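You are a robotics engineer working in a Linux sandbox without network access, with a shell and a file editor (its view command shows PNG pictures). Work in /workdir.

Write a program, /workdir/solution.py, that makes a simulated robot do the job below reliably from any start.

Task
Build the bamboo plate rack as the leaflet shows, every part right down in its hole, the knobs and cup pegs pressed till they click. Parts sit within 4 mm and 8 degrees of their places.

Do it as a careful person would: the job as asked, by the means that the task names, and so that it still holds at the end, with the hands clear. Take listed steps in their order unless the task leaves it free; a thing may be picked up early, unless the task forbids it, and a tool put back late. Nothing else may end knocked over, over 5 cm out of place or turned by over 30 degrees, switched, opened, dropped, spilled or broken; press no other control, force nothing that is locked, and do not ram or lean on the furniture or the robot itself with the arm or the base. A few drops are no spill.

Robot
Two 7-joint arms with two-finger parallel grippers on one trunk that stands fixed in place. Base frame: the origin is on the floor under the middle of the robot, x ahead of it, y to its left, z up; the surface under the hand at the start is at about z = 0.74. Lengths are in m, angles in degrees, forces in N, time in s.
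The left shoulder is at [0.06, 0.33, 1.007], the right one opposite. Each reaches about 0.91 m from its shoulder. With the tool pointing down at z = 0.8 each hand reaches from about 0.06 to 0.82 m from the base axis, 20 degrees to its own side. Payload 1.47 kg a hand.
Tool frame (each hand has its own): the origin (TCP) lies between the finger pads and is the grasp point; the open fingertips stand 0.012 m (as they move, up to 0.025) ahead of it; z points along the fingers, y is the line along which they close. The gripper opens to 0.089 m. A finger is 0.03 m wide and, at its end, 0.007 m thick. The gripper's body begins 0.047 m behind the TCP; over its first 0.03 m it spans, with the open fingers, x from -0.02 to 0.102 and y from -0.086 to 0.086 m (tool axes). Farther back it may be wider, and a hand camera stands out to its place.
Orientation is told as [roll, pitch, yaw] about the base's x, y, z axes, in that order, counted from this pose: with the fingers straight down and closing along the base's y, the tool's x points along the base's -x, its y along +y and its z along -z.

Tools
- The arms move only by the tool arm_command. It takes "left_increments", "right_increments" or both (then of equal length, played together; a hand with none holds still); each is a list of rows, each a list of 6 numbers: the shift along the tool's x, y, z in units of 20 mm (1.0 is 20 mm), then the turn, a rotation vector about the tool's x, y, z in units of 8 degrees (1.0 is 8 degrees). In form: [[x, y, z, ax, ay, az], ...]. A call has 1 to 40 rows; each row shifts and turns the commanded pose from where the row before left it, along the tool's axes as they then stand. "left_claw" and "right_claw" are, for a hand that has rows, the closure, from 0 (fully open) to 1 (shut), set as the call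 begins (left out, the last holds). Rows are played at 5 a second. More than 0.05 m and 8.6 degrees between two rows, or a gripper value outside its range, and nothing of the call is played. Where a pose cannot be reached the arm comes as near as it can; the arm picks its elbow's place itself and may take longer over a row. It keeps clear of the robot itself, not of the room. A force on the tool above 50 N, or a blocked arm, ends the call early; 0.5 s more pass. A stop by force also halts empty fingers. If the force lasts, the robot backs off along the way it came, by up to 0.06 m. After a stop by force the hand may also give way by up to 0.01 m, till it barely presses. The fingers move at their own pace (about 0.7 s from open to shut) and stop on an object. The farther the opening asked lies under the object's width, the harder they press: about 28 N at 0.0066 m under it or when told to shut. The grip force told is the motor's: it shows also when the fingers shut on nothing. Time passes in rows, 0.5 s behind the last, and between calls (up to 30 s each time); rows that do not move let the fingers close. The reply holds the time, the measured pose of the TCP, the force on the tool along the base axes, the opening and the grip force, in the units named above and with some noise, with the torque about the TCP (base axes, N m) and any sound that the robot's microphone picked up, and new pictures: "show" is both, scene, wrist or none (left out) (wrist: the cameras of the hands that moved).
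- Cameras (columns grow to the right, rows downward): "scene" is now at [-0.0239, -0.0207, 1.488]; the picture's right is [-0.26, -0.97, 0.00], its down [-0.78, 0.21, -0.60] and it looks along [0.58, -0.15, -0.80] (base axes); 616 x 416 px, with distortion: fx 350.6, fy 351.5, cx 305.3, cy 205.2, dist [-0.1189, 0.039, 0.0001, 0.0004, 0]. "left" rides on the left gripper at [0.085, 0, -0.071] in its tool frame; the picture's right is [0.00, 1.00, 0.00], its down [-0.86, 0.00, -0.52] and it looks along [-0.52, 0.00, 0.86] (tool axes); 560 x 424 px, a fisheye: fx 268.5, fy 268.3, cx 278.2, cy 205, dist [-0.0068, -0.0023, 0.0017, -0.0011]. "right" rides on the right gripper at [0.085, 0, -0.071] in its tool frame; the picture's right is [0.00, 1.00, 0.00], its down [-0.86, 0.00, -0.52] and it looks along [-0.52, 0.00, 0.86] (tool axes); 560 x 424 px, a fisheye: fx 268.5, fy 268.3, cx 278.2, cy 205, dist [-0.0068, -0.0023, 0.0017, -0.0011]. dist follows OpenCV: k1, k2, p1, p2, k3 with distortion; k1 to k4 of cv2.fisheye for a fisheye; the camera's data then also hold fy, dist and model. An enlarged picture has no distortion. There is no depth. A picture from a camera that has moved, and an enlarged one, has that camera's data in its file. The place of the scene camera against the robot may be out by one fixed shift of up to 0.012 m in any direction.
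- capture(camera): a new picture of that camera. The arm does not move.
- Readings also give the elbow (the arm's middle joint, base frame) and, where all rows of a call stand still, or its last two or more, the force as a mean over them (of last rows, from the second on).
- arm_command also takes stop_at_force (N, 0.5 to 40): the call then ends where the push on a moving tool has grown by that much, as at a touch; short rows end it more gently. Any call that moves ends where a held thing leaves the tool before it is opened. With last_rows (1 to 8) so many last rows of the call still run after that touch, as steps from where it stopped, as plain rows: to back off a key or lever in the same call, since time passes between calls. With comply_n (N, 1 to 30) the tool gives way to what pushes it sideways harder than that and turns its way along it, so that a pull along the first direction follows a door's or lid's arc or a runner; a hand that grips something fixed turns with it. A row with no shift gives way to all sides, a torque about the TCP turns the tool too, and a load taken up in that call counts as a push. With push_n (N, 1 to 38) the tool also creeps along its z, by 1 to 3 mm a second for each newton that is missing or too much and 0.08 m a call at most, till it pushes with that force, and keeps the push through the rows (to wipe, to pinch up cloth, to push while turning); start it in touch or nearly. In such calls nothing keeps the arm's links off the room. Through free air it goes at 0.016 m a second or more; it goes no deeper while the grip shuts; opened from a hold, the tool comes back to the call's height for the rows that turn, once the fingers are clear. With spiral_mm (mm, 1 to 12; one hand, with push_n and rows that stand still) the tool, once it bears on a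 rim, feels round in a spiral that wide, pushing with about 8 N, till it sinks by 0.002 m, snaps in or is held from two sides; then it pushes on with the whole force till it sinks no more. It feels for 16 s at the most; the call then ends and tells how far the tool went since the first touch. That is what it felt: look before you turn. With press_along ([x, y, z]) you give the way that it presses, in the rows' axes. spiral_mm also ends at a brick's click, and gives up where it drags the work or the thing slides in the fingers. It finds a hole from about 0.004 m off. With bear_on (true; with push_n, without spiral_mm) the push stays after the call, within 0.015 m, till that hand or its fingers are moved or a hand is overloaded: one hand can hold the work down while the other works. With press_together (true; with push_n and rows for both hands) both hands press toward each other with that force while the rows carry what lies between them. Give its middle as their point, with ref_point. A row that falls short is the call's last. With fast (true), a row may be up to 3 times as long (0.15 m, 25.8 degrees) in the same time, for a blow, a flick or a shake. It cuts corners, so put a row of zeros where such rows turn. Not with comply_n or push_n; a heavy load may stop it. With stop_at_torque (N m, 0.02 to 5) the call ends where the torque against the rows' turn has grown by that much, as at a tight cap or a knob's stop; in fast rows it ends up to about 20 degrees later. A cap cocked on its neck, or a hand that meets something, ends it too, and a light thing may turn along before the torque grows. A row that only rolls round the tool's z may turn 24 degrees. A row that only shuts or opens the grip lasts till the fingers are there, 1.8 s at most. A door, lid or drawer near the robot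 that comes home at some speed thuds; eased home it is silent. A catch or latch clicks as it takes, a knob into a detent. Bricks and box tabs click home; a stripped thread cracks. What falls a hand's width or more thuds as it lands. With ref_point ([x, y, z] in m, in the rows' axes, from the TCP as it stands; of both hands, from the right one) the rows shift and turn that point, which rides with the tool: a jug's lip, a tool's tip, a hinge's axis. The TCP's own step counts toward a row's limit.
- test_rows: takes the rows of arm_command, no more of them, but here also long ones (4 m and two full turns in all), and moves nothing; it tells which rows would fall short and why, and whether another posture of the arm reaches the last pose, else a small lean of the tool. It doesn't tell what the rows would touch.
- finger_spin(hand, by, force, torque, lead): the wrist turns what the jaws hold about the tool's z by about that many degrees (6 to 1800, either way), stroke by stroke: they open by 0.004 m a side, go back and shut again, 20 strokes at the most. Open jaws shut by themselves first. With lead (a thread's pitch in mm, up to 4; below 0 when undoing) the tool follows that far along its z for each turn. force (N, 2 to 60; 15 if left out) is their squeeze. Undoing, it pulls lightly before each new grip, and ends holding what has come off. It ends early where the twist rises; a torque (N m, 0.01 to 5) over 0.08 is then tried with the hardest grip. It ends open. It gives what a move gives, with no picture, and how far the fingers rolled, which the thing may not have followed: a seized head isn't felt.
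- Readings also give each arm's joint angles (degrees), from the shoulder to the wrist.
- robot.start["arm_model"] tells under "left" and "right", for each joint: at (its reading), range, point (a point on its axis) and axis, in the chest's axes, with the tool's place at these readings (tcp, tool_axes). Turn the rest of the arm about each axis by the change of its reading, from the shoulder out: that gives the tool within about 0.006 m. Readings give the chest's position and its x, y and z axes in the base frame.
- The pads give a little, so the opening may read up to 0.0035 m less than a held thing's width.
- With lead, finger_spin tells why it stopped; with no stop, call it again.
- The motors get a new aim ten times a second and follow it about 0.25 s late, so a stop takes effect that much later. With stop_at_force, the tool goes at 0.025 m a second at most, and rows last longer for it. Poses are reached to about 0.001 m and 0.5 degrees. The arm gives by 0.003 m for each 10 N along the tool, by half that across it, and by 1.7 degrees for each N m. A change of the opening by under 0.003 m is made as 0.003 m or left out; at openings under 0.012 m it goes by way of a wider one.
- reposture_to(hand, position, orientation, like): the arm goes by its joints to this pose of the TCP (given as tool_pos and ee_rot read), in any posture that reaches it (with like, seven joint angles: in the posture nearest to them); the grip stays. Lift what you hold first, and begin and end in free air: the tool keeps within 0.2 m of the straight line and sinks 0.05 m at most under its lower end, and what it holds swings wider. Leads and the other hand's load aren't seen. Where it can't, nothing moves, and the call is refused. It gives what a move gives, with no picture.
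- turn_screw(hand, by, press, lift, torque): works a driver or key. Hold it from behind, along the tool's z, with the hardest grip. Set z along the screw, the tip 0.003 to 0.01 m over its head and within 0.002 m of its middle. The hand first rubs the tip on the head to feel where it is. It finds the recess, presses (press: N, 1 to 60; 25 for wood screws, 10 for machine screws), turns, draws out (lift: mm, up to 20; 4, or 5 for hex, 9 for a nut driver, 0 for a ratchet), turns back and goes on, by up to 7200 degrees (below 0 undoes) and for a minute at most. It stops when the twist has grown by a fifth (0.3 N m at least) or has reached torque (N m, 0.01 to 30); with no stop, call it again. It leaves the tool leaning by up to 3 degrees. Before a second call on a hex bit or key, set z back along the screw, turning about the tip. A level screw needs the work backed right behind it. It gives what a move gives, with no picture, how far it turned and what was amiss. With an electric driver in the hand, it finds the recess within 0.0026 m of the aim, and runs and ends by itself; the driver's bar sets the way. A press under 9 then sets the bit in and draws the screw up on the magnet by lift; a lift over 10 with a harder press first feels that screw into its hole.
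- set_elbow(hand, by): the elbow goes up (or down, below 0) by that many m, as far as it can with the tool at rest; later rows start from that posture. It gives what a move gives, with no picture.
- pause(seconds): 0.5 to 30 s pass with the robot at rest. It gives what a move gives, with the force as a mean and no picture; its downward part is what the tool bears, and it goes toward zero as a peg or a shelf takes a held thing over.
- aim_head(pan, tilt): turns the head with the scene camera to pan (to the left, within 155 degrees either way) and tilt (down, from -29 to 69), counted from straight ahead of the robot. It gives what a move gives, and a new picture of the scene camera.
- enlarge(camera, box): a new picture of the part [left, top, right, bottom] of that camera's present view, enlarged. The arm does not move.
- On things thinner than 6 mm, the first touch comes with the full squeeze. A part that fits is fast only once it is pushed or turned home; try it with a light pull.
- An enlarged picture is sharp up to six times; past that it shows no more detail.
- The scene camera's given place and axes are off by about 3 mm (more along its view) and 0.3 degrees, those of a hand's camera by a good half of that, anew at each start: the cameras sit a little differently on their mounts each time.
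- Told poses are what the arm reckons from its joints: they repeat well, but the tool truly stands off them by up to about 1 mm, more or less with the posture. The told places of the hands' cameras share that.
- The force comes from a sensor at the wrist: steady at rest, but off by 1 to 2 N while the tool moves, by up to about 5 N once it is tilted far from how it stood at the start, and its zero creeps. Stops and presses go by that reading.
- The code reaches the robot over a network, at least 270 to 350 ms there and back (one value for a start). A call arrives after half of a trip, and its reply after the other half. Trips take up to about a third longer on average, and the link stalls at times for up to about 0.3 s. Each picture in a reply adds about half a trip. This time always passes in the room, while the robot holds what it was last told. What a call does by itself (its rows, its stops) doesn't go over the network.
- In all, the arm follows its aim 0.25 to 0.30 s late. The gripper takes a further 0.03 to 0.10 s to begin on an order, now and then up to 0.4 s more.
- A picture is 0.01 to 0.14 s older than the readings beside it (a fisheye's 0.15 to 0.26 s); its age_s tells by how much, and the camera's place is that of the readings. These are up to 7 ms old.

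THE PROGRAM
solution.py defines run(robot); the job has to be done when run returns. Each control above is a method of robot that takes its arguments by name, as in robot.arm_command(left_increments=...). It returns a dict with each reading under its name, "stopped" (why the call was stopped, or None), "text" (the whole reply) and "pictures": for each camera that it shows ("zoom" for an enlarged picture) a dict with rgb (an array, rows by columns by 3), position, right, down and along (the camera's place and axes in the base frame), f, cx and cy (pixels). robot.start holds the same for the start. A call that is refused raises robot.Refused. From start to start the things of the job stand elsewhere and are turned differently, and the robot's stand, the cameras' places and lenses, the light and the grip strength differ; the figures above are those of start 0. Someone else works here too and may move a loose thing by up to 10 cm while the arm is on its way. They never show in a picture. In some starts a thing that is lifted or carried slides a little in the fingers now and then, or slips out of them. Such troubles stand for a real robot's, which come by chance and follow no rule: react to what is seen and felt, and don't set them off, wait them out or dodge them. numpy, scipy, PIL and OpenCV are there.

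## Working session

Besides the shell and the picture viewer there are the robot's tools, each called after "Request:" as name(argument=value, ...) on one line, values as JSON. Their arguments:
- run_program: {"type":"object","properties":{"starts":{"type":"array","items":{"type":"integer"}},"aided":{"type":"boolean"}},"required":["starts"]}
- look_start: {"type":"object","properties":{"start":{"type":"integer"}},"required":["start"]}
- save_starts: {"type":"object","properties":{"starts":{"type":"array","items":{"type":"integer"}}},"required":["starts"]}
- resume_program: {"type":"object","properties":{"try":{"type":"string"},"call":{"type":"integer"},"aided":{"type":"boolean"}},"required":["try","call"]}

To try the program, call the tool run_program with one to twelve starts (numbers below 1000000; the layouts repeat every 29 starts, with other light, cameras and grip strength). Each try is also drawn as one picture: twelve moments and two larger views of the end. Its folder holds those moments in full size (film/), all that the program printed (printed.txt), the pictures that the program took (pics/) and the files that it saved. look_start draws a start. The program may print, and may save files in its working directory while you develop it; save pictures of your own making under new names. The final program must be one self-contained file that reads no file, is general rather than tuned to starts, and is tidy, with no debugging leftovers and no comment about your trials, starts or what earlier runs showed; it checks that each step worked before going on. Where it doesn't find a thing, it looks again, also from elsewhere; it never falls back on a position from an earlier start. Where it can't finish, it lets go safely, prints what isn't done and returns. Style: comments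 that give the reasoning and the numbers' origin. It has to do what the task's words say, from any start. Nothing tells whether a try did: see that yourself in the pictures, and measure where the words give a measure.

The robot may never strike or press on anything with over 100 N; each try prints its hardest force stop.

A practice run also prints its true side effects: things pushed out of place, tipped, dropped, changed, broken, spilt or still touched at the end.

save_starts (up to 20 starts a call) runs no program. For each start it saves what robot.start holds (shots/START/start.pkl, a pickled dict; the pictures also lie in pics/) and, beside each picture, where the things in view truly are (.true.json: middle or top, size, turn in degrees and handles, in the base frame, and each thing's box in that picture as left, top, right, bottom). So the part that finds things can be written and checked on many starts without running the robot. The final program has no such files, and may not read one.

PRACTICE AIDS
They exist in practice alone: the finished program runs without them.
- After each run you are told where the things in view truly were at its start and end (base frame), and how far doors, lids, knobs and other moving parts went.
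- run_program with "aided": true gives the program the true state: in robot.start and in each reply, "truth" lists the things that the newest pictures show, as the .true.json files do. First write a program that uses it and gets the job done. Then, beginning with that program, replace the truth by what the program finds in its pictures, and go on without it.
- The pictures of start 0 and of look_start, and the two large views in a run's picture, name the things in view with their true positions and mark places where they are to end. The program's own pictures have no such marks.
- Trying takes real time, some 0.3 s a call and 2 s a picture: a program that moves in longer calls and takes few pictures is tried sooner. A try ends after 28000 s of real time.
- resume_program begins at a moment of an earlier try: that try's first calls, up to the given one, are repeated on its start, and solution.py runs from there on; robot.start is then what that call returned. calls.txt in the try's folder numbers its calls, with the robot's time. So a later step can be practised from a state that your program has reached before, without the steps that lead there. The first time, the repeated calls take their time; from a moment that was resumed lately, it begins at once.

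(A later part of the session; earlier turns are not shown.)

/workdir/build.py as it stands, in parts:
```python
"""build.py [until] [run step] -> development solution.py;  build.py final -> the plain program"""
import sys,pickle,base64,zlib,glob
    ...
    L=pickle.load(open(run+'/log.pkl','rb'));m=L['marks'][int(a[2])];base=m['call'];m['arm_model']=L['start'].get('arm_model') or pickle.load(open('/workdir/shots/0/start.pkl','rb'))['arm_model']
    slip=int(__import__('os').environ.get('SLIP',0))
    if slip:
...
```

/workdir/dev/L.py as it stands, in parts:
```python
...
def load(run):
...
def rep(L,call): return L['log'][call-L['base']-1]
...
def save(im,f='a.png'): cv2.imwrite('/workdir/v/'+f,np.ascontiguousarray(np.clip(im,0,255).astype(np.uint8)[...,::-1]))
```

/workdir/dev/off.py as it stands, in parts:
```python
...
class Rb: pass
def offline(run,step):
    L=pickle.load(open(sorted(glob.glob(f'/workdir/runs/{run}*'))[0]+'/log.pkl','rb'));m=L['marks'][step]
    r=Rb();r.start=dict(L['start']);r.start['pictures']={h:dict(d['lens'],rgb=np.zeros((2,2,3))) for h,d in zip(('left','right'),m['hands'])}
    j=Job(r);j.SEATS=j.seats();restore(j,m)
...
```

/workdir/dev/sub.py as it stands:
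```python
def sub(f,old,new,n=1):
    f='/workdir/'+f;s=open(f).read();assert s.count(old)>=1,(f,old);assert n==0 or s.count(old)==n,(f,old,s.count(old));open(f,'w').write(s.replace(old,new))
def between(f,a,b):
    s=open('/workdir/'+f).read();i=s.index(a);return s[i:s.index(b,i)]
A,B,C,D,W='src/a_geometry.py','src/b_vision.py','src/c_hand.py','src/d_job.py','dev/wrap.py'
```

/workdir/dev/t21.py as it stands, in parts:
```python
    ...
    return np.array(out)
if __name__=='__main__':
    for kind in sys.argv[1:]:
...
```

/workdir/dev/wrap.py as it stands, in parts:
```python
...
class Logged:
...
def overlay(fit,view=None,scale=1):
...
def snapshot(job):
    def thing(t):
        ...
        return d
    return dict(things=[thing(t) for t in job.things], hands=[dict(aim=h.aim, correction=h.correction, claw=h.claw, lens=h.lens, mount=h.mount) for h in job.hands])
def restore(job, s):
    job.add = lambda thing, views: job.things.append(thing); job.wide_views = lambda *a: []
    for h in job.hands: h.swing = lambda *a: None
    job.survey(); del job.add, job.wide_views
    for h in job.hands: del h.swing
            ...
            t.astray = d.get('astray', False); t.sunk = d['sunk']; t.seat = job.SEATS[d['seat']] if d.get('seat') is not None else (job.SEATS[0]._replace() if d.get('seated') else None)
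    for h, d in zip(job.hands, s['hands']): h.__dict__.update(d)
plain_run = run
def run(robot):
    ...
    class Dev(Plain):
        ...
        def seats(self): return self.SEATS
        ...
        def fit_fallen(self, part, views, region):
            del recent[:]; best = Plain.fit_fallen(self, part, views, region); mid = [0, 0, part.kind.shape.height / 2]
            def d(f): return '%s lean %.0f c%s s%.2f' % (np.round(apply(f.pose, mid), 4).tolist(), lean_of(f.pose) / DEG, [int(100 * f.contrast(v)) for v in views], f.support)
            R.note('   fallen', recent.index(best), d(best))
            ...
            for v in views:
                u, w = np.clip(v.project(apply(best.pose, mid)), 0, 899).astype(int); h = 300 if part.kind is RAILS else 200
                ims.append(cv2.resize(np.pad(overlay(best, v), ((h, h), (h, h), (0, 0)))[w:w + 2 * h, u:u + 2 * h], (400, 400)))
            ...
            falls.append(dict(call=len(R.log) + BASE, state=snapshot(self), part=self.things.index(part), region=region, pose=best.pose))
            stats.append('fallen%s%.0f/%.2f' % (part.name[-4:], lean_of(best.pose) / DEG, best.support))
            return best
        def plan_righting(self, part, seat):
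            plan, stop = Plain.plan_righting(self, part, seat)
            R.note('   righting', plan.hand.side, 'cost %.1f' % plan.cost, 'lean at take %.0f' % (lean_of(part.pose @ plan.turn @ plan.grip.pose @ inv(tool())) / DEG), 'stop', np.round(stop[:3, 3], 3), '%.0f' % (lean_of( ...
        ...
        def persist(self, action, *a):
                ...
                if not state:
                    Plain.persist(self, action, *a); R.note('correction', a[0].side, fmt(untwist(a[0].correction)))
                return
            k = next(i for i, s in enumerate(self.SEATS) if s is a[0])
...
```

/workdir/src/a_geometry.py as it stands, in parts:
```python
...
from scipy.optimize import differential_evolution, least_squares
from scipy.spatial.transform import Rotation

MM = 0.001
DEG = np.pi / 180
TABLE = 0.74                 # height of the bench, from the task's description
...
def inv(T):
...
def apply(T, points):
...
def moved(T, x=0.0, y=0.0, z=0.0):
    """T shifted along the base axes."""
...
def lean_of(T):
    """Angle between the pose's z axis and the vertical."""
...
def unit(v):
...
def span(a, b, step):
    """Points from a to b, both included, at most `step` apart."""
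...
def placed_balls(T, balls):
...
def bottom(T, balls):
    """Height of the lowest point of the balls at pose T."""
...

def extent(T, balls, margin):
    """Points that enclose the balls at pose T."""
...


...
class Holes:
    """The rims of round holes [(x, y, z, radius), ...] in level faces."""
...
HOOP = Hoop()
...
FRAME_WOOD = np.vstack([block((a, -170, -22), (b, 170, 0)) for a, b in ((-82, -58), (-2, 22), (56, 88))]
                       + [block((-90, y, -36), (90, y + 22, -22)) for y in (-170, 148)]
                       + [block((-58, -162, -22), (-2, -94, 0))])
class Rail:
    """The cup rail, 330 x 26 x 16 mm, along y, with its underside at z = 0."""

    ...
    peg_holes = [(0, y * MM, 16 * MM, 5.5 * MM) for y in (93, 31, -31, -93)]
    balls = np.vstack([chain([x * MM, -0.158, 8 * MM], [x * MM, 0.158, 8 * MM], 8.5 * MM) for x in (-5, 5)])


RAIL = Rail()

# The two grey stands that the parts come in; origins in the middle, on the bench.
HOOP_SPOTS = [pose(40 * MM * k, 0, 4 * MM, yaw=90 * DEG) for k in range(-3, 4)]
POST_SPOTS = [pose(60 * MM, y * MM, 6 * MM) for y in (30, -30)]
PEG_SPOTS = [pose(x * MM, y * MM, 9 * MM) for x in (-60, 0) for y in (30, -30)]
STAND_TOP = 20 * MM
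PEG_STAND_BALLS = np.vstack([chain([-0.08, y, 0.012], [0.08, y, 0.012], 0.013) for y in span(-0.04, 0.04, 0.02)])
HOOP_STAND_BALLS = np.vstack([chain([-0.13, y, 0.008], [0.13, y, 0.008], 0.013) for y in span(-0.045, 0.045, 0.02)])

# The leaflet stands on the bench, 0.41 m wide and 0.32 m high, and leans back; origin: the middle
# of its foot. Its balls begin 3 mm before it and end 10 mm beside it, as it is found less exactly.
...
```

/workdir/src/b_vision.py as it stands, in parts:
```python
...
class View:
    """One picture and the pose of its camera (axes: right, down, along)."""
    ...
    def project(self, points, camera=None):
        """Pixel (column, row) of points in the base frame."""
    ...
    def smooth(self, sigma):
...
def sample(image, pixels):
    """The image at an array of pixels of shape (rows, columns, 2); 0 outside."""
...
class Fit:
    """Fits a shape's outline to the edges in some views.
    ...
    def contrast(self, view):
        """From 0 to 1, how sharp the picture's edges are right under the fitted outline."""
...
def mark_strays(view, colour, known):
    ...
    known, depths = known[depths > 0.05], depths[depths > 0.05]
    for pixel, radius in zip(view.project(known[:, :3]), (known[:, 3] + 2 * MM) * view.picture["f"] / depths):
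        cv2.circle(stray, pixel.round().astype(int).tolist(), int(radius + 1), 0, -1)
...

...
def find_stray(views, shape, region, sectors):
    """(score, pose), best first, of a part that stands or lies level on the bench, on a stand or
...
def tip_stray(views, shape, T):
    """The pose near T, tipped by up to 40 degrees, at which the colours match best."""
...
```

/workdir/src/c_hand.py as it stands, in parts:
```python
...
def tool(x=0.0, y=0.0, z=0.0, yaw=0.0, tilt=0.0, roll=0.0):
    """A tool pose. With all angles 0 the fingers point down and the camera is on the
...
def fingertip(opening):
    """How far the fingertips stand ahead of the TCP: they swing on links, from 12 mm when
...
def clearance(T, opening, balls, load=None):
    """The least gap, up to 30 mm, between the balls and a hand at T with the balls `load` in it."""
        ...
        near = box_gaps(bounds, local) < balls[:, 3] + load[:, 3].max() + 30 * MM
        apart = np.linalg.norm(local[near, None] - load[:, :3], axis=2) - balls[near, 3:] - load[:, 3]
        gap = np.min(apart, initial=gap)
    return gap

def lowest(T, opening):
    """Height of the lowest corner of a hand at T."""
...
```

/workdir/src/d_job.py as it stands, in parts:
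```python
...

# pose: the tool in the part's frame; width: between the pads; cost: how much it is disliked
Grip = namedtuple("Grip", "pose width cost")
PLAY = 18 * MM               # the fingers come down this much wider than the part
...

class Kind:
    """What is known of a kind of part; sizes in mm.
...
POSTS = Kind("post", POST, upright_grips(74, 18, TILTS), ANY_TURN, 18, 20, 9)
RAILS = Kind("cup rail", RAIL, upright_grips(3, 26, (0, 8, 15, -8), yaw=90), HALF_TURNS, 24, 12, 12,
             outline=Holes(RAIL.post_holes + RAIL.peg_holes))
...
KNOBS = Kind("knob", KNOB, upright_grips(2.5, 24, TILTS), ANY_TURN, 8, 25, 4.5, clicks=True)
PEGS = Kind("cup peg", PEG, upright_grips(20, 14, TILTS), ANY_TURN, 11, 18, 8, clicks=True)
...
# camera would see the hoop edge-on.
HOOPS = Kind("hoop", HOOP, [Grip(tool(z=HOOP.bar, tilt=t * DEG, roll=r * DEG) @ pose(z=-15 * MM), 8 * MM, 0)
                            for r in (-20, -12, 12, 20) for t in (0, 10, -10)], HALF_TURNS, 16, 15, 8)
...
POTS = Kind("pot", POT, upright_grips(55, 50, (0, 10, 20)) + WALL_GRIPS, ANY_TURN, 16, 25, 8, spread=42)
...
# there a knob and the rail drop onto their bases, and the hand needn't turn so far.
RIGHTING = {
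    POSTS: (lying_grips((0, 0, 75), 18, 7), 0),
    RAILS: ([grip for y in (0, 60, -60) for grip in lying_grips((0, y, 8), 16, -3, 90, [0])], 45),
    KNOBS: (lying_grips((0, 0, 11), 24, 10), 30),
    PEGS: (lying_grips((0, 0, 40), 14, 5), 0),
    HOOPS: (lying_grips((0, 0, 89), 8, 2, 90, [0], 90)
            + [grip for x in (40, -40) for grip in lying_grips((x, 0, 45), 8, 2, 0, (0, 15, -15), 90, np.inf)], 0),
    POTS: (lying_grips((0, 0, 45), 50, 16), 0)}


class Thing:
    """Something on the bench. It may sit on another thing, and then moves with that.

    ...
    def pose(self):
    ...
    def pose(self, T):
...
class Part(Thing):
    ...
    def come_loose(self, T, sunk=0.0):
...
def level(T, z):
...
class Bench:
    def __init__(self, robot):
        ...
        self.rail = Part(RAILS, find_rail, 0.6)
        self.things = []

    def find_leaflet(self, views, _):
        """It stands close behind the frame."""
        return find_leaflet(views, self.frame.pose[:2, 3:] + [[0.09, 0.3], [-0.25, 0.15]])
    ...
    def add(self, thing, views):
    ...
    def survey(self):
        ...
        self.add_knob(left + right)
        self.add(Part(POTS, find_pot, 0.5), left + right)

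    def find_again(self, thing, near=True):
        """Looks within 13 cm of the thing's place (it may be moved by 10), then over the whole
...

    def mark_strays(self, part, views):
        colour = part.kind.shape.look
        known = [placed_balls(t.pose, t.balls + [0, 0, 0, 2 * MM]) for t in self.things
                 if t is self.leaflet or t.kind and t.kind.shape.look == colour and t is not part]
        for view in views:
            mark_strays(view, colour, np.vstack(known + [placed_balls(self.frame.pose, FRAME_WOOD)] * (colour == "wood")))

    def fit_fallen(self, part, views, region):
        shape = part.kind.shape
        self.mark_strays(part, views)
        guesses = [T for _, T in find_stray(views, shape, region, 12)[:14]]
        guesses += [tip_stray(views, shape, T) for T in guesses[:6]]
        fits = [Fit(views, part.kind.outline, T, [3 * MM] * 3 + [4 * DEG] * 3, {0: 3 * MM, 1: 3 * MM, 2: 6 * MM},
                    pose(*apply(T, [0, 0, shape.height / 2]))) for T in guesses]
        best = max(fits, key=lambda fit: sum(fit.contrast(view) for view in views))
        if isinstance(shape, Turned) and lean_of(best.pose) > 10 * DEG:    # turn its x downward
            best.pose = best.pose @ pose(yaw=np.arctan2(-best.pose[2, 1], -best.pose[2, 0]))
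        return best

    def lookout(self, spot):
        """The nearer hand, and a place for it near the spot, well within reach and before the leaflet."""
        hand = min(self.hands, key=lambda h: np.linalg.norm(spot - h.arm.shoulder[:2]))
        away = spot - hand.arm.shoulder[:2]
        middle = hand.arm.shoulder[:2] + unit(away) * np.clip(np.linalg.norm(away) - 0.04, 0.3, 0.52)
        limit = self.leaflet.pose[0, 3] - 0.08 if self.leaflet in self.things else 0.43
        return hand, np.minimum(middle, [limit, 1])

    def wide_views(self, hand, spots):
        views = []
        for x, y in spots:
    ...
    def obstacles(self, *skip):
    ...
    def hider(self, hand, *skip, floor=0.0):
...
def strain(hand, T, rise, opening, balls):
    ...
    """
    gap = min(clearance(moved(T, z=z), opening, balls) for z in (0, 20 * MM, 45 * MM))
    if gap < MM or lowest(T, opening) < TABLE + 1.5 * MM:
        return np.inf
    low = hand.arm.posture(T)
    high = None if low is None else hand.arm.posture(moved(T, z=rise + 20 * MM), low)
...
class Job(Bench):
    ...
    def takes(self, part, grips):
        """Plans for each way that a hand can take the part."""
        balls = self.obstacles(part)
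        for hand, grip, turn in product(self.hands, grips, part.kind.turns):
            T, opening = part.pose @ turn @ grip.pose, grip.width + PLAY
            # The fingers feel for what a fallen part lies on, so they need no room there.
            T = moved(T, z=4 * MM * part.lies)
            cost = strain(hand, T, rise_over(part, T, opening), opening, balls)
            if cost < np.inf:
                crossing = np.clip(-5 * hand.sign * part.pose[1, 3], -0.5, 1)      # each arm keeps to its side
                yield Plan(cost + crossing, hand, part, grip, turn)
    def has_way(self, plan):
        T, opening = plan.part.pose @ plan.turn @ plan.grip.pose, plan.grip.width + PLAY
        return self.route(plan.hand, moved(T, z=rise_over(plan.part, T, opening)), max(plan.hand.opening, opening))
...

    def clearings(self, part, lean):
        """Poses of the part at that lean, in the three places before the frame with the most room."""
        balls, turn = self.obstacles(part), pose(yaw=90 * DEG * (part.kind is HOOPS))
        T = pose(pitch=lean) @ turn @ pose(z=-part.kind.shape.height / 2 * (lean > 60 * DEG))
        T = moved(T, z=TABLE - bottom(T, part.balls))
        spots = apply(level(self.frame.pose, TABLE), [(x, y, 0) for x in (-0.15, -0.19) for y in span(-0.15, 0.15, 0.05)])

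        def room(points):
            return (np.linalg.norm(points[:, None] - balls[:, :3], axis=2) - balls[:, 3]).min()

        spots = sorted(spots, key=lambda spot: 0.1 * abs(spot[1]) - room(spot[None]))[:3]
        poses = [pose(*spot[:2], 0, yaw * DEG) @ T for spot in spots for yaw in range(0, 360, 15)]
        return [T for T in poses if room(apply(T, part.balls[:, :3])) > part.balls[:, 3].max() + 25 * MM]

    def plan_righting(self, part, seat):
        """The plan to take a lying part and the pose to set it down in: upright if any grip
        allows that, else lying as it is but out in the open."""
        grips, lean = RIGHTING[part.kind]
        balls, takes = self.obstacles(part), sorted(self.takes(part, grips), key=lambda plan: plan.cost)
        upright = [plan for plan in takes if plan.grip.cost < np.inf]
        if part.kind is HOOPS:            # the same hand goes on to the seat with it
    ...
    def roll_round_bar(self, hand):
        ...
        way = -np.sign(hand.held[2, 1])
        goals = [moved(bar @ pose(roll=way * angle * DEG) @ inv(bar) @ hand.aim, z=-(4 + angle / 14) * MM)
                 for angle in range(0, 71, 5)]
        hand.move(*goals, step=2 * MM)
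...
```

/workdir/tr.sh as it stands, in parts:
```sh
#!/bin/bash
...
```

View /workdir/v/a.png

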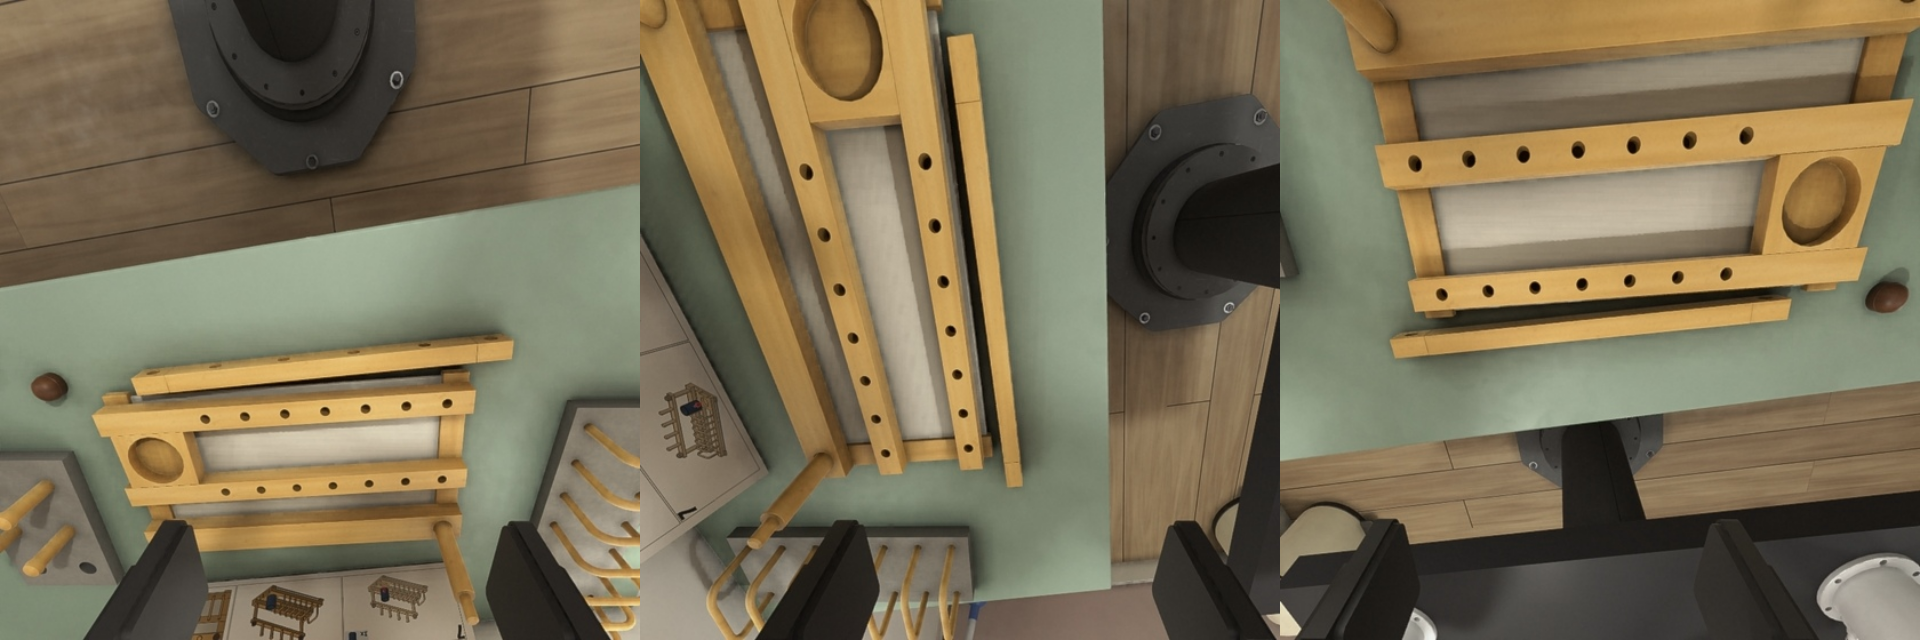

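```bash
cd /workdir && cat > /tmp/e.py <<'E'
exec(open('/workdir/dev/sub.py').read())
sub(A,'''for x in (-5, 5)])


RAIL = Rail()''','''for x in (-5, 5)])

    def outline(self, eye):
        # An edge shows where one of its two faces is turned to the eye and the other isn't.
        half, middle, edges = np.array([13, 165, 8]) * MM, np.array([0, 0, 8 * MM]), []
        for k, a, b in product(range(3), (-1, 1), (-1, 1)):
            along, one, other = np.roll(np.eye(3), -k, axis=0) * [[1], [a], [b]]
            if ((eye - middle - half * one) @ one > 0) != ((eye - middle - half * other) @ other > 0):
                corner = middle + half * (one + other)
                edges += [(p, one + other, along) for p in span(corner - half * along, corner + half * along, MM)]
        return np.array(edges).transpose(1, 0, 2)


RAIL = Rail()''')
sub(A,'''def extent(''','''def gap_between(some, others):
    """The least gap between two sets of balls."""
    return (cdist(some[:, :3], others[:, :3]) - some[:, 3:] - others[:, 3]).min(initial=np.inf)


def extent(''')
sub(A,"from scipy.spatial.transform import Rotation\n","from scipy.spatial import ConvexHull\nfrom scipy.spatial.distance import cdist\nfrom scipy.spatial.transform import Rotation\n")
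sub(C,'''        apart = np.linalg.norm(local[near, None] - load[:, :3], axis=2) - balls[near, 3:] - load[:, 3]
        gap = np.min(apart, initial=gap)
''','''        gap = min(gap, gap_between(np.c_[local, balls[:, 3]][near], load))
''')
sub(D,between(D,"    def mark_strays(self, part, views):","        if isinstance(shape, Turned) and lean_of(best"),'''    def mark_strays(self, part, views):
        """Marks what has the part's colour and isn't a known thing; returns those things' balls."""
        colour = part.kind.shape.look
        known = [placed_balls(t.pose, t.balls) for t in self.things
                 if t is self.leaflet or t.kind and t.kind.shape.look == colour and t is not part]
        known = np.vstack(known + [placed_balls(self.frame.pose, FRAME_WOOD)] * (colour == "wood"))
        for view in views:
            mark_strays(view, colour, known)
        return known

    def fit_fallen(self, part, views, region):
        shape, known = part.kind.shape, self.mark_strays(part, views)

        def free(T):                      # else it is a known thing that looks like the part
            return gap_between(placed_balls(T, part.balls), known) > -6 * MM

        def merit(fit):
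            total = sum(fit.contrast(view) for view in views) - 9 * (not free(fit.pose))
            if shape is RAIL:             # only its top has the pegs' holes; blank wood scores under 0.4
                holes = Fit(views, Holes(RAIL.peg_holes), fit.pose, [MM] * 3 + [0.3 * DEG] * 3)
                total += sum(holes.contrast(view) - 0.4 for view in views if holes.contrast(view)) / 3
            return total

        guesses = sorted((T for _, T in find_stray(views, shape, region, 12)[:30]), key=lambda T: not free(T))[:14]
        guesses += [tip_stray(views, shape, T) for T in guesses[:6]]
        best = max((Fit(views, shape, T, [3 * MM] * 3 + [4 * DEG] * 3, {0: 3 * MM, 1: 3 * MM, 2: 6 * MM},
                        pose(*apply(T, [0, 0, shape.height / 2]))) for T in guesses), key=merit)
        best.support *= free(best.pose)
''')
sub(B,"(known[:, 3] + 2 * MM) * view","(known[:, 3] + 4 * MM) * view")
E
python3 /tmp/e.py; cat > dev/falls.py <<'E'
# falls.py RUN [indices]: fit_fallen again, offline, against the truth
exec(open('/workdir/dev/off.py').read())
def fall_cases(run):
    L=load(run)
    for f in L['falls']:
        r=Rb();r.start=dict(L['start']);m=f['state']
        r.start['pictures']={h:dict(d['lens'],rgb=np.zeros((2,2,3))) for h,d in zip(('left','right'),m['hands'])}
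        j=Job(r);j.SEATS=j.seats();restore(j,m);part=j.things[f['part']];views=[]
        calls=[c for c in range(L['base']+1,f['call']+1) if rep(L,c)[0]=='enlarge'][-3:]
        for c in calls:
            side=rep(L,c)[1]['camera'];h=j.left if side=='left' else j.right;h.reply=rep(L,c-1)[2]
            v=View(list(rep(L,c)[2]['pictures'].values())[0],h.correction);v.hidden=j.hider(h,part);views.append(v)
        truth={}
        for c in calls:
            for t in rep(L,c)[2].get('truth') or []: truth[tuple(t['centre'])]=t
        yield L,f,j,part,views,list(truth.values())
if __name__=='__main__' and len(sys.argv)>1:
    rows=[]
    for run in sys.argv[1].split(','):
      for i,(L,f,j,part,views,truth) in enumerate(fall_cases(run)):
        if len(sys.argv)>2 and str(i) not in sys.argv[2:]: continue
        t0=time.time();best=j.fit_fallen(part,views,f['region']);mid=apply(best.pose,[0,0,part.kind.shape.height/2])
        near=min(truth,key=lambda t:np.linalg.norm(t['centre']-mid),default=dict(name='',centre=[0,0,0],tilt=0))
        print(run,i,f['call'],part.name,np.round(mid,3),'lean %.0f'%(lean_of(best.pose)/DEG),'z',np.round(best.pose[:3,2],2),'c',[int(100*best.contrast(v)) for v in views],'s %.2f'%best.support,'|',near['name'],near['centre'],near['tilt'],'%.0fs'%(time.time()-t0))
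        ims=[]
        for v in views:
            u,w=np.clip(v.project(mid),0,559).astype(int);h=280 if part.kind is RAILS else 120
            ims.append(cv2.resize(np.pad(overlay(best,v),((h,h),(h,h),(0,0)))[w:w+2*h,u:u+2*h],(260,260)))
        rows.append(np.hstack(ims))
    if len(rows)%2 and len(rows)>1: rows.append(rows[0]*0)
    save(np.vstack([np.hstack(rows[k:k+2]) for k in range(0,len(rows),2)]))
E
python3 dev/falls.py 023 0 1 2 3 4
```

```text
023 0 100 cup rail [0.448 0.011 0.752] lean 93 z [-1.    0.04 -0.05] c [78, 80, 73] s 0.84 | cup rail [0.448, 0.011, 0.753] 90 8s
023 1 125 cup rail [0.447 0.001 0.757] lean 92 z [ 1.   -0.04 -0.04] c [70, 78, 73] s 0.59 | cup rail [0.448, 0.011, 0.753] 90 8s
023 2 147 cup rail [ 0.505 -0.107  0.787] lean 92 z [-0.78  0.63 -0.03] c [32, 22, 21] s 0.15 | plate rack frame [0.55, -0.032, 0.758] 0 8s
023 3 158 cup rail [ 0.627 -0.042  0.765] lean 84 z [-0.99  0.07  0.1 ] c [78, 78, 80] s 0.00 | plate rack frame [0.55, -0.032, 0.758] 0 8s
023 4 167 cup rail [ 0.631 -0.031  0.762] lean 96 z [-0.99  0.07 -0.1 ] c [78, 79, 80] s 0.00 | plate rack frame [0.55, -0.032, 0.758] 0 7s
```

```bash
cd /workdir && cat > /tmp/e.py <<'E'
exec(open('/workdir/dev/sub.py').read())
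sub(D,between(D,"        def merit(fit):","        return best\n\n    def lookout"),'''        def top_seen(T):                  # only the rail's top has the pegs' holes; blank wood scores about 0.3
            holes = Fit(views, Holes(RAIL.peg_holes), T, [MM] * 3 + [0.3 * DEG] * 3, {0: 2 * MM, 1: 2 * MM})
            return sum(score - 0.4 for score in map(holes.contrast, views) if score)

        guesses = sorted((T for _, T in find_stray(views, shape, region, 12)[:30]), key=lambda T: not free(T))[:14]
        guesses += [tip_stray(views, shape, T) for T in guesses[:6]]
        reach = 12 * MM if shape is RAIL else 4 * MM
        fits = [Fit(views, shape, T, [3 * MM] * 3 + [4 * DEG] * 3, {0: reach, 1: reach, 2: 6 * MM},
                    pose(*apply(T, [0, 0, shape.height / 2]))) for T in guesses]
        best = max(fits, key=lambda fit: (free(fit.pose), sum(map(fit.contrast, views))))
        best.support *= free(best.pose)
        if shape is RAIL:
            best.pose = max(best.pose, best.pose @ pose(z=RAIL.height, pitch=np.pi), key=top_seen)
        elif shape is not HOOP and lean_of(best.pose) > 10 * DEG:          # turn its x downward
            best.pose = best.pose @ pose(yaw=np.arctan2(-best.pose[2, 1], -best.pose[2, 0]))
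''')
E
python3 /tmp/e.py; python3 dev/falls.py 023 0 1; python3 - <<'E'
import sys;sys.argv=sys.argv[:1]
exec(open('/workdir/dev/falls.py').read())
for i,(L,f,j,part,views,truth) in enumerate(fall_cases('023')):
    if i>1: break
    b=j.fit_fallen(part,views,f['region'])
    for T in (b.pose,b.pose@pose(z=RAIL.height,pitch=np.pi)):
        h=Fit(views, Holes(RAIL.peg_holes), T, [MM] * 3 + [0.3 * DEG] * 3, {0: 2 * MM, 1: 2 * MM});print(np.round(T[:3,2],2),[round(float(h.contrast(v)),2) for v in views],h.support)
E
```

```text
023 0 100 cup rail [0.448 0.011 0.752] lean 93 z [-1.    0.04 -0.05] c [78, 80, 73] s 0.84 | cup rail [0.448, 0.011, 0.753] 90 9s
023 1 125 cup rail [0.448 0.013 0.757] lean 92 z [ 1.   -0.04 -0.04] c [75, 79, 78] s 0.59 | cup rail [0.448, 0.011, 0.753] 90 9s
[-1.    0.04 -0.05] [0.42, 0.0, 0.0] 0.7419354838709677
[ 1.   -0.04  0.05] [0.0, 0.0, 0.37] 0.3333333333333333
[ 1.   -0.04 -0.04] [0.0, 0.0, 0.52] 0.6190476190476191
[-1.    0.04  0.04] [0.54, 0.34, 0.0] 0.6142857142857143
```

View /workdir/v/a.png

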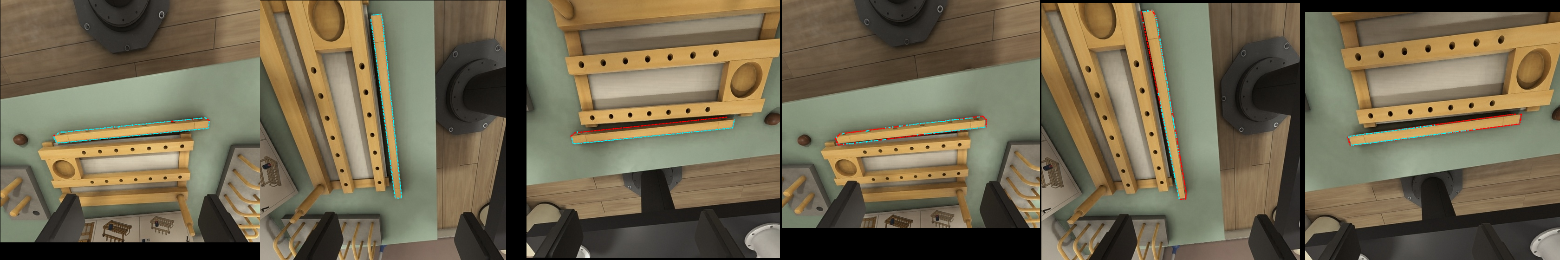

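```bash
cd /workdir && cat > /tmp/e.py <<'E'
exec(open('/workdir/dev/sub.py').read())
sub(D,between(D,"        def top_seen(T):","        guesses = sorted((T"),"")
sub(D,"key=top_seen)","key=lambda T: rail_top_seen(views, T))")
sub(D,"sum(map(fit.contrast, views))))","fit.support + sum(map(fit.contrast, views))))")
s=open('/workdir/'+B).read()+'''

def rail_top_seen(views, T):
    """Above 0 if the pictures speak for the rail's top being as at pose T: the pegs' holes, which
    don't go through, are at least 5 % darker than the wood between them."""
    total, spots = 0.0, np.array(RAIL.peg_holes)[:, :3] + span([-5 * MM, 0, 0], [5 * MM, 0, 0], MM)[:, None]
    for view in views:
        if unit(apply(inv(T), view.camera[:3, 3]) - [0, 0, RAIL.height])[2] > 0.1:
            holes, wood = [sample(view.smooth(1.0)[..., 0], view.project(apply(T, spots + [0, y, 0])))
                           for y in (0, 20 * MM)]
            total += 0.95 - np.median((holes + 1) / (wood + 1), axis=1).min()
    return total
'''
open('/workdir/'+B,'w').write(s)
E
python3 /tmp/e.py; python3 - <<'E'
import sys;sys.argv=sys.argv[:1]
exec(open('/workdir/dev/falls.py').read())
for i,(L,f,j,part,views,truth) in enumerate(fall_cases('023')):
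    if i>1: break
    b=j.fit_fallen(part,views,f['region']);print(apply(b.pose,[0,0,.008]),b.support)
    for T in (b.pose,b.pose@pose(z=RAIL.height,pitch=np.pi)):
        print(np.round(T[:3,2],2),[round(float(rail_top_seen([v],T)),2) for v in views])
E
```

```text
[0.44833081 0.01117517 0.75227397] 0.84
[-1.    0.04 -0.05] [0.15, 0.0, 0.0]
[ 1.   -0.04  0.05] [0.0, 0.0, -0.06]
[0.44846299 0.01095936 0.75134537] 0.7753086419753087
[-1.    0.04 -0.06] [0.17, 0.0, 0.0]
[ 1.   -0.04  0.06] [0.0, 0.0, 0.0]
```

```bash
cd /workdir && cat > /tmp/e.py <<'E'
exec(open('/workdir/dev/sub.py').read())
sub(D,between(D,"    def clearings(self, part, lean):","    def plan_righting"),'''    def clearings(self, part, lean):
        """Poses of the part at that lean, in up to three places with room round them."""
        balls, turn = self.obstacles(part), pose(yaw=90 * DEG * (part.kind is HOOPS))
        T = pose(pitch=lean) @ turn @ pose(z=-part.kind.shape.height / 2 * (lean > 60 * DEG))
        T = moved(T, z=TABLE - bottom(T, part.balls))

        def room(own):                    # the bench reaches at least 35 mm past the things on it
            return min(gap_between(own, balls), 0.035 - (own[:, :2] @ self.ground[:, :2].T + self.ground[:, 2]).max())

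        places = [level(self.frame.pose, 0) @ pose(x, y) for x in span(-0.16, 0, 0.02) for y in span(-0.3, 0.3, 0.025)]
        poses, used = [], []
        for place in sorted(places, key=lambda place: -room(np.array([[*place[:2, 3], TABLE, 0]]))):
            if len(used) < 3 and all(np.linalg.norm(place - other) > 0.06 for other in used):
                turned = [place @ pose(yaw=yaw * DEG) @ T for yaw in range(0, 360, 15)]
                turned = [option for option in turned if room(placed_balls(option, part.balls)) > 20 * MM]
                poses, used = poses + turned, used + [place] * bool(turned)
        return poses

''')
sub(D,'''        self.add(Part(POTS, find_pot, 0.5), left + right)
''','''        self.add(Part(POTS, find_pot, 0.5), left + right)
        self.ground = ConvexHull(self.obstacles(self.leaflet)[:, :2]).equations
''')
sub(D,'''        self.things = []

''','''        self.things = []
        self.ground = None                # lines round all that stood on the bench at first

''')
sub(W,"job.add = lambda thing, views: job.things.append(thing);","job.add = lambda thing, views: job.things.append(thing); job.obstacles = lambda *a: np.random.rand(5, 4);")
sub(W,"del job.add, job.wide_views","del job.add, job.wide_views, job.obstacles")
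sub(W,"    for h, d in zip(job.hands, s['hands']): h.__dict__.update(d)","    for h, d in zip(job.hands, s['hands']): h.__dict__.update(d)\n    job.ground = s['ground'] if 'ground' in s else ConvexHull(job.obstacles(job.leaflet)[:, :2]).equations")
sub(W,"return dict(things=[thing(t)","return dict(ground=job.ground, things=[thing(t)")
sub('build.py',"    slip=int(","""    if 'ground' not in m:
        exec(open('/workdir/dev/off.py').read(),g:={});m['ground']=g['offline'](a[1],min(L['marks'])).ground
    slip=int(""")
E
python3 /tmp/e.py; python3 - <<'E'
exec(open('/workdir/dev/off.py').read())
for run in ('020_start3','020_start14','020_start5','020_start0'):
  j0=offline(run,0)
  for step,kind in ((0,POSTS),(2,RAILS),(3,KNOBS),(5,PEGS),(12,HOOPS),(16,POTS)):
    try: j=offline(run,step)
    except KeyError: continue
    j.ground=j0.ground
    part=next(t for t in j.things if t.kind is kind and t.seat is None);t0=time.time()
    c=j.clearings(part,RIGHTING[kind][1]*DEG);F=inv(j.frame.pose)
    from collections import Counter
    print(run,kind.name,Counter(tuple(np.round((F@T)[:2,3]*50)*2) for T in c).most_common(4),'%.1fs'%(time.time()-t0))
E
```

```text
020_start3 post [((np.float64(-8.0), np.float64(22.0)), 24), ((np.float64(-14.0), np.float64(-18.0)), 24), ((np.float64(-2.0), np.float64(22.0)), 24)] 0.0s
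020_start3 cup rail [((np.float64(-14.0), np.float64(-2.0)), 2), ((np.float64(-14.0), np.float64(4.0)), 2)] 2.1s
020_start14 post [((np.float64(-16.0), np.float64(14.0)), 24), ((np.float64(-10.0), np.float64(-30.0)), 24), ((np.float64(-2.0), np.float64(-20.0)), 24)] 0.0s
020_start14 cup rail [((np.float64(-14.0), np.float64(-2.0)), 2), ((np.float64(-12.0), np.float64(-20.0)), 2), ((np.float64(-14.0), np.float64(-10.0)), 2)] 0.2s
020_start14 knob [((np.float64(-16.0), np.float64(16.0)), 24), ((np.float64(-14.0), np.float64(6.0)), 24), ((np.float64(-14.0), np.float64(-2.0)), 24)] 0.0s
020_start14 cup peg [((np.float64(-16.0), np.float64(16.0)), 24), ((np.float64(-10.0), np.float64(-24.0)), 24), ((np.float64(-14.0), np.float64(6.0)), 24)] 0.0s
020_start14 hoop [((np.float64(-16.0), np.float64(16.0)), 24), ((np.float64(-10.0), np.float64(-24.0)), 24), ((np.float64(-16.0), np.float64(8.0)), 20)] 0.0s
020_start5 post [((np.float64(-8.0), np.float64(22.0)), 24), ((np.float64(0.0), np.float64(22.0)), 24), ((np.float64(-16.0), np.float64(-24.0)), 24)] 0.0s
020_start5 cup rail [((np.float64(-16.0), np.float64(-0.0)), 2), ((np.float64(-14.0), np.float64(8.0)), 1)] 2.1s
020_start5 knob [((np.float64(-16.0), np.float64(-8.0)), 24), ((np.float64(-16.0), np.float64(-16.0)), 24), ((np.float64(-10.0), np.float64(22.0)), 24)] 0.0s
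020_start5 cup peg [((np.float64(-16.0), np.float64(-8.0)), 24), ((np.float64(-16.0), np.float64(-16.0)), 24), ((np.float64(-10.0), np.float64(22.0)), 24)] 0.0s
020_start5 hoop [((np.float64(-16.0), np.float64(-8.0)), 24), ((np.float64(-16.0), np.float64(-16.0)), 24), ((np.float64(-16.0), np.float64(-0.0)), 20)] 0.0s
020_start5 pot [((np.float64(-16.0), np.float64(-8.0)), 24), ((np.float64(-16.0), np.float64(-16.0)), 24), ((np.float64(-16.0), np.float64(-0.0)), 24)] 0.0s
020_start0 post [((np.float64(-10.0), np.float64(-22.0)), 24), ((np.float64(-14.0), np.float64(20.0)), 24), ((np.float64(-4.0), np.float64(-20.0)), 24)] 0.0s
020_start0 cup rail [((np.float64(-14.0), np.float64(6.0)), 2), ((np.float64(-14.0), np.float64(-2.0)), 2)] 2.2s
020_start0 knob [((np.float64(-14.0), np.float64(12.0)), 24), ((np.float64(-14.0), np.float64(6.0)), 24), ((np.float64(-12.0), np.float64(-20.0)), 24)] 0.0s
020_start0 cup peg [((np.float64(-14.0), np.float64(12.0)), 24), ((np.float64(-14.0), np.float64(6.0)), 24), ((np.float64(-10.0), np.float64(-22.0)), 24)] 0.0s
020_start0 hoop [((np.float64(-12.0), np.float64(-22.0)), 16), ((np.float64(-14.0), np.float64(6.0)), 14), ((np.float64(-14.0), np.float64(12.0)), 12)] 0.0s
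020_start0 pot [((np.float64(-14.0), np.float64(12.0)), 24), ((np.float64(-12.0), np.float64(-22.0)), 24), ((np.float64(-14.0), np.float64(4.0)), 24)] 0.0s
```

```bash
cd /workdir && cat > /tmp/e.py <<'E'
exec(open('/workdir/dev/sub.py').read())
sub(W,"""            Plain.persist(self, action, *a)
    Job = Dev""","""            dropped = k in drops; n = len(stats)
            try:
                Plain.persist(self, action, *a)
                if dropped: stats.append('OK%d' % k)
            except Trouble as e:
                if not dropped or k < 3: raise
                stats.append('LOST%d' % k); print('  lost:', e)
                for h in self.hands:
                    if h.load: self.put_back(h)
                for t in self.things:
                    if t.astray: t.astray, t.seat = False, self.SEATS[0]._replace()
    Job = Dev""")
sub(W,"u, w = np.clip(v.project(apply(best.pose, mid)), 0, 899).astype(int); h = 300 if part.kind is RAILS else 200","u, w = np.clip(v.project(apply(best.pose, mid)), 0, 559).astype(int); h = 280 if part.kind is RAILS else 130")
sub(W,"stats.append('fallen%s%.0f/%.2f' % (part.name[-4:], lean_of(best.pose) / DEG, best.support))","stats.append('f%s%.0f' % (part.name[-4:], lean_of(best.pose) / DEG) if best.support > 0.4 else 'f?')")
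E
python3 /tmp/e.py; SLIP=88 python3 build.py 3 020_start3 2
```

```text
resume 020_start3 call 88
```

Request:
resume_program(try="020_start3", call=88, aided=true)

```text
start 3: the program ran to its end; ended at 366 s after 56 calls; force stops 0; side effects: none; picture: runs/024_start3/film.png
truly, at the start (base frame, m): plate rack frame middle [0.55, -0.032, 0.758], turned -94.0 degrees; plate hoop middle [0.547, 0.294, 0.791], turned -8.0 degrees; plate hoop middle [0.586, 0.289, 0.791], turned -8.0 degrees; plate hoop middle [0.626, 0.283, 0.791], turned -8.0 degrees; plate hoop middle [0.666, 0.278, 0.791], turned -8.0 degrees; plate hoop middle [0.705, 0.272, 0.791], turned -8.0 degrees; plate hoop middle [0.745, 0.267, 0.791], turned -8.0 degrees; plate hoop middle [0.784, 0.261, 0.791], turned -8.0 degrees; cup rail middle [0.401, 0.01, 0.748], turned -94.0 degrees; rack post middle [0.65, -0.307, 0.813], turned -98.0 degrees; rack post middle [0.642, -0.367, 0.813], turned -98.0 degrees; spoon pot middle [0.438, -0.375, 0.782], turned -98.0 degrees; post knob middle [0.435, -0.243, 0.751], turned -22.0 degrees; post knob middle [0.408, -0.311, 0.751], turned -146.0 degrees; cup peg middle [0.591, -0.299, 0.787], turned -98.0 degrees; cup peg middle [0.583, -0.359, 0.787], turned -98.0 degrees
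truly, at the end (base frame, m): plate rack frame middle [0.55, -0.032, 0.758], turned -94.0 degrees; plate hoop middle [0.547, 0.294, 0.791], turned -8.0 degrees; plate hoop middle [0.586, 0.289, 0.791], turned -8.0 degrees; plate hoop middle [0.626, 0.283, 0.791], turned -8.0 degrees; plate hoop middle [0.666, 0.278, 0.791], turned -8.0 degrees; plate hoop middle [0.705, 0.272, 0.791], turned -8.0 degrees; plate hoop middle [0.745, 0.267, 0.791], turned -8.0 degrees; plate hoop middle [0.784, 0.261, 0.791], turned -8.0 degrees; cup rail middle [0.448, 0.011, 0.753], turned -92.0 degrees; rack post middle [0.612, -0.187, 0.825], turned -152.0 degrees; rack post middle [0.633, 0.112, 0.825], turned -122.0 degrees; spoon pot middle [0.438, -0.375, 0.782], turned -98.0 degrees; post knob middle [0.435, -0.243, 0.751], turned -22.0 degrees; post knob middle [0.408, -0.311, 0.751], turned -146.0 degrees; cup peg middle [0.591, -0.299, 0.787], turned -98.0 degrees; cup peg middle [0.583, -0.359, 0.787], turned -98.0 degrees
Trying again: no hand reaches the fallen cup rail.
Trying again: no hand reaches the fallen cup rail.
Trying again: no hand reaches the fallen cup rail.
Trying again: no hand reaches the fallen cup rail.
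Stopped: no hand reaches the fallen cup rail.
Not fitted: cup rail, knob, knob, cup peg, cup peg, cup peg, cup peg, hoop, hoop, hoop, hoop, hoop, hoop, hoop, pot
frail90 frail93 frail92 frail92 frail93 t=365
```

```bash
cd /workdir && cat > /tmp/e.py <<'E'
exec(open('/workdir/dev/sub.py').read())
sub(D,between(D,"# pose: the tool in the part's frame","class Kind:"),'''# pose: the tool in the part's frame; width: between the pads; cost: how much it is disliked;
# play: how much wider than that the fingers come down
Grip = namedtuple("Grip", "pose width cost play", defaults=[0, 18 * MM])


def upright_grips(lowest_corner, width, tilts, yaw=0):
    """Grips from above that keep the pads' lowest corner that many mm over the part's foot."""
    tip = fingertip(width * MM)
    return [Grip(tool(z=lowest_corner * MM + tip * np.cos(t) + 16 * MM * abs(np.sin(t)), yaw=yaw * DEG, tilt=t),
                 width * MM) for t in np.array(tilts) * DEG]


def lying_grips(places, width, depths, yaw=0, tilts=(0, 20, 35, -20, -35), leans=(90,), turns=(0,), cost=0):
    """Grips from above of a part that is turned about its z and then laid over by those angles.

    The pads reach one of the `depths` below one of the `places` on the part; all in mm. The first
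    of each is the best, and a small play is for tight spots only.
    """
    grips = []
    for place, depth, lean, turn, half_turn, play in product(places, depths, leans, turns, (0, 180), (18, 5)):
        lying = pose(pitch=lean * DEG) @ pose(yaw=turn * DEG) @ pose(*np.negative(place) * MM)
        dislike = cost + (place != places[0]) + (depth != depths[0]) + (lean != leans[0]) + 3 * (play < 18)
        grips += [Grip(inv(lying) @ grip.pose, grip.width, dislike, play * MM)
                  for grip in upright_grips(-depth, width, tilts, yaw + half_turn)]
    return grips


''')
sub(D,"pose(z=-15 * MM), 8 * MM, 0)","pose(z=-15 * MM), 8 * MM)")
sub(D,between(D,"RIGHTING = {","class Thing:"),'''RIGHTING = {
    POSTS: (lying_grips([(0, 0, z) for z in (75, 95, 45, 20)], 18, (7, 3)), 0),
    RAILS: (lying_grips([(0, y, 8) for y in (0, 60, -60)], 16, (-3, -7), 90, [0], (90, 70, 110)), 45),
    KNOBS: (lying_grips([(0, 0, 11)], 24, (10, 4)), 30),
    PEGS: (lying_grips([(0, 0, z) for z in (40, 55, 25)], 14, (5, 2.5)), 0),
    HOOPS: (lying_grips([(x, 0, 89) for x in (0, 15, -15)], 8, [2], 90, [0], (90, 70, 50), [90])
            + lying_grips([(x, 0, z) for x in (40, -40) for z in (50, 20)], 8, [2], 0, (0, 20, -20), [90],
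                          (90, 65, 115), np.inf), 0),
    POTS: (lying_grips([(0, 0, 45)], 50, (16, 8)), 0)}


''')
sub(D,'''    gap = min(clearance(moved(T, z=z), opening, balls) for z in (0, 20 * MM, 45 * MM))
    if gap < MM or lowest(T, opening) < TABLE + 1.5 * MM:
        return np.inf
''','''    if lowest(T, opening) < TABLE + 1.5 * MM:
        return np.inf
    gap = min(clearance(moved(T, z=z), opening, balls) for z in (0, 20 * MM, 45 * MM))
    if gap < MM:
        return np.inf
''')
sub(D,'''        balls = self.obstacles(part)
        for hand, grip, turn in product(self.hands, grips, part.kind.turns):
            T, opening = part.pose @ turn @ grip.pose, grip.width + PLAY
''','''        balls = self.obstacles(part)
        if part.astray:                   # it may lie hard by the frame, or between its bars
            balls = np.vstack([self.obstacles(part, self.frame), placed_balls(self.frame.pose, FRAME_WOOD)])
        for hand, grip, turn in product(self.hands, grips, part.kind.turns):
            T, opening = part.pose @ turn @ grip.pose, grip.width + grip.play
            if T[2, 2] > -np.cos(50 * DEG):
                continue
''')
sub(D,"plan.grip.width + PLAY","plan.grip.width + plan.grip.play")
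sub(D,"grip.width + PLAY","grip.width + grip.play")
sub(D,"upright = [plan for plan in takes if plan.grip.cost < np.inf]","upright = sorted((plan._replace(cost=plan.cost + plan.grip.cost) for plan in takes if plan.grip.cost < np.inf),\n                         key=lambda plan: plan.cost)")
sub(D,'''        goals = [moved(bar @ pose(roll=way * angle * DEG) @ inv(bar) @ hand.aim, z=-(4 + angle / 14) * MM)
                 for angle in range(0, 71, 5)]''','''        goals = [moved(bar @ pose(roll=way * angle * DEG) @ inv(bar) @ hand.aim, z=-(4 + angle / 14) * MM)
                 for angle in span(0, lean_of(hand.aim @ inv(tool())) / DEG - 20, 5)]''')
E
python3 /tmp/e.py; cat > dev/plan.py <<'E'
# plan.py RUN [indices]: plan_righting offline at the recorded finds
import sys;argv=sys.argv[1:];sys.argv=sys.argv[:1]
exec(open('/workdir/dev/falls.py').read())
for run in argv[0].split(','):
  for i,(L,f,j,part,views,truth) in enumerate(fall_cases(run)):
    if len(argv)>1 and str(i) not in argv[1:]: continue
    part.come_loose(f['pose']);t0=time.time()
    if not hasattr(j,'ground'): j.ground=offline(run,0).ground
    tk=list(j.takes(part,RIGHTING[part.kind][0]))
    print(run,i,part.name,np.round(apply(inv(j.frame.pose)@part.pose,[0,0,part.kind.shape.height/2]),3),'lean %.0f'%(lean_of(part.pose)/DEG),len(tk),end=' ')
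    try:
        plan,stop=j.plan_righting(part,next(s for s in j.SEATS[::-1] if s.kind is part.kind))
        print(plan.hand.side,'cost %.1f/%.1f play %.0f'%(plan.cost,plan.grip.cost,plan.grip.play/MM),'hand lean %.0f -> %.0f'%(lean_of(part.pose@plan.turn@plan.grip.pose@inv(tool()))/DEG,lean_of(stop@plan.grip.pose@inv(tool()))/DEG),np.round(stop[:3,3],3),'%.0f'%(lean_of(stop)/DEG),end=' ')
    except Trouble as e: print(e,end=' ')
    print('%.0fs'%(time.time()-t0))
E
python3 dev/plan.py 024,022 0
```

```text
024 0 cup rail [-0.105  0.036 -0.022] lean 90 39 left cost 6.0/2.0 play 18 hand lean 20 -> 25 [0.414 0.029 0.746] 45 5s
022 0 post [ 0.105 -0.186 -0.026] lean 90 0 no hand reaches the fallen post 7s
```

```bash
cd /workdir && SLIP=88 python3 build.py 3 020_start3 2
```

```text
resume 020_start3 call 88
```

Request:
resume_program(try="020_start3", call=88, aided=true)

```text
start 3: the program ran to its end; ended at 513 s after 110 calls; force stops 0; side effects: none; picture: runs/025_start3/film.png
truly, at the start (base frame, m): plate rack frame middle [0.55, -0.032, 0.758], turned -94.0 degrees; plate hoop middle [0.547, 0.294, 0.791], turned -8.0 degrees; plate hoop middle [0.586, 0.289, 0.791], turned -8.0 degrees; plate hoop middle [0.626, 0.283, 0.791], turned -8.0 degrees; plate hoop middle [0.666, 0.278, 0.791], turned -8.0 degrees; plate hoop middle [0.705, 0.272, 0.791], turned -8.0 degrees; plate hoop middle [0.745, 0.267, 0.791], turned -8.0 degrees; plate hoop middle [0.784, 0.261, 0.791], turned -8.0 degrees; cup rail middle [0.401, 0.01, 0.748], turned -94.0 degrees; rack post middle [0.65, -0.307, 0.813], turned -98.0 degrees; rack post middle [0.642, -0.367, 0.813], turned -98.0 degrees; spoon pot middle [0.438, -0.375, 0.782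], turned -98.0 degrees; post knob middle [0.435, -0.243, 0.751], turned -22.0 degrees; post knob middle [0.408, -0.311, 0.751], turned -146.0 degrees; cup peg middle [0.591, -0.299, 0.787], turned -98.0 degrees; cup peg middle [0.583, -0.359, 0.787], turned -98.0 degrees
truly, at the end (base frame, m): plate rack frame middle [0.55, -0.032, 0.758], turned -94.0 degrees; plate hoop middle [0.547, 0.294, 0.791], turned -8.0 degrees; plate hoop middle [0.586, 0.289, 0.791], turned -8.0 degrees; plate hoop middle [0.626, 0.283, 0.791], turned -8.0 degrees; plate hoop middle [0.666, 0.278, 0.791], turned -8.0 degrees; plate hoop middle [0.705, 0.272, 0.791], turned -8.0 degrees; plate hoop middle [0.745, 0.267, 0.791], turned -8.0 degrees; plate hoop middle [0.784, 0.261, 0.791], turned -8.0 degrees; cup rail middle [0.622, -0.037, 0.876], turned 86.0 degrees; rack post middle [0.612, -0.187, 0.825], turned -152.0 degrees; rack post middle [0.633, 0.112, 0.825], turned -122.0 degrees; spoon pot middle [0.438, -0.375, 0.782], turned -98.0 degrees; post knob middle [0.435, -0.243, 0.751], turned -22.0 degrees; post knob middle [0.408, -0.311, 0.751], turned -146.0 degrees; cup peg middle [0.591, -0.299, 0.787], turned -98.0 degrees; cup peg middle [0.583, -0.359, 0.787], turned -98.0 degrees
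The rack is built.
frail90 frail87 frail92 frail2 t=513
```

```bash
cd /workdir && SLIP=404 python3 build.py 99 020_start14 15; ./tr.sh 020_start14 | grep -E "TROUBLE|====" | tail -4
```

```text
!!!! TROUBLE the rack isnt where it was
!!!! TROUBLE the rack isnt where it was
!!!! TROUBLE the rack isnt where it was
!!!! TROUBLE the rack isnt where it wasTraceback (most recent call last):
  File "/workdir/build.py", line 10, in <module>
    L=pickle.load(open(run+'/log.pkl','rb'));m=L['marks'][int(a[2])];base=m['call'];m['arm_model']=L['start'].get('arm_model') or pickle.load(open('/workdir/shots/0/start.pkl','rb'))['arm_model']
                                               ~~~~~~~~~~^^^^^^^^^^^
KeyError: 15
```

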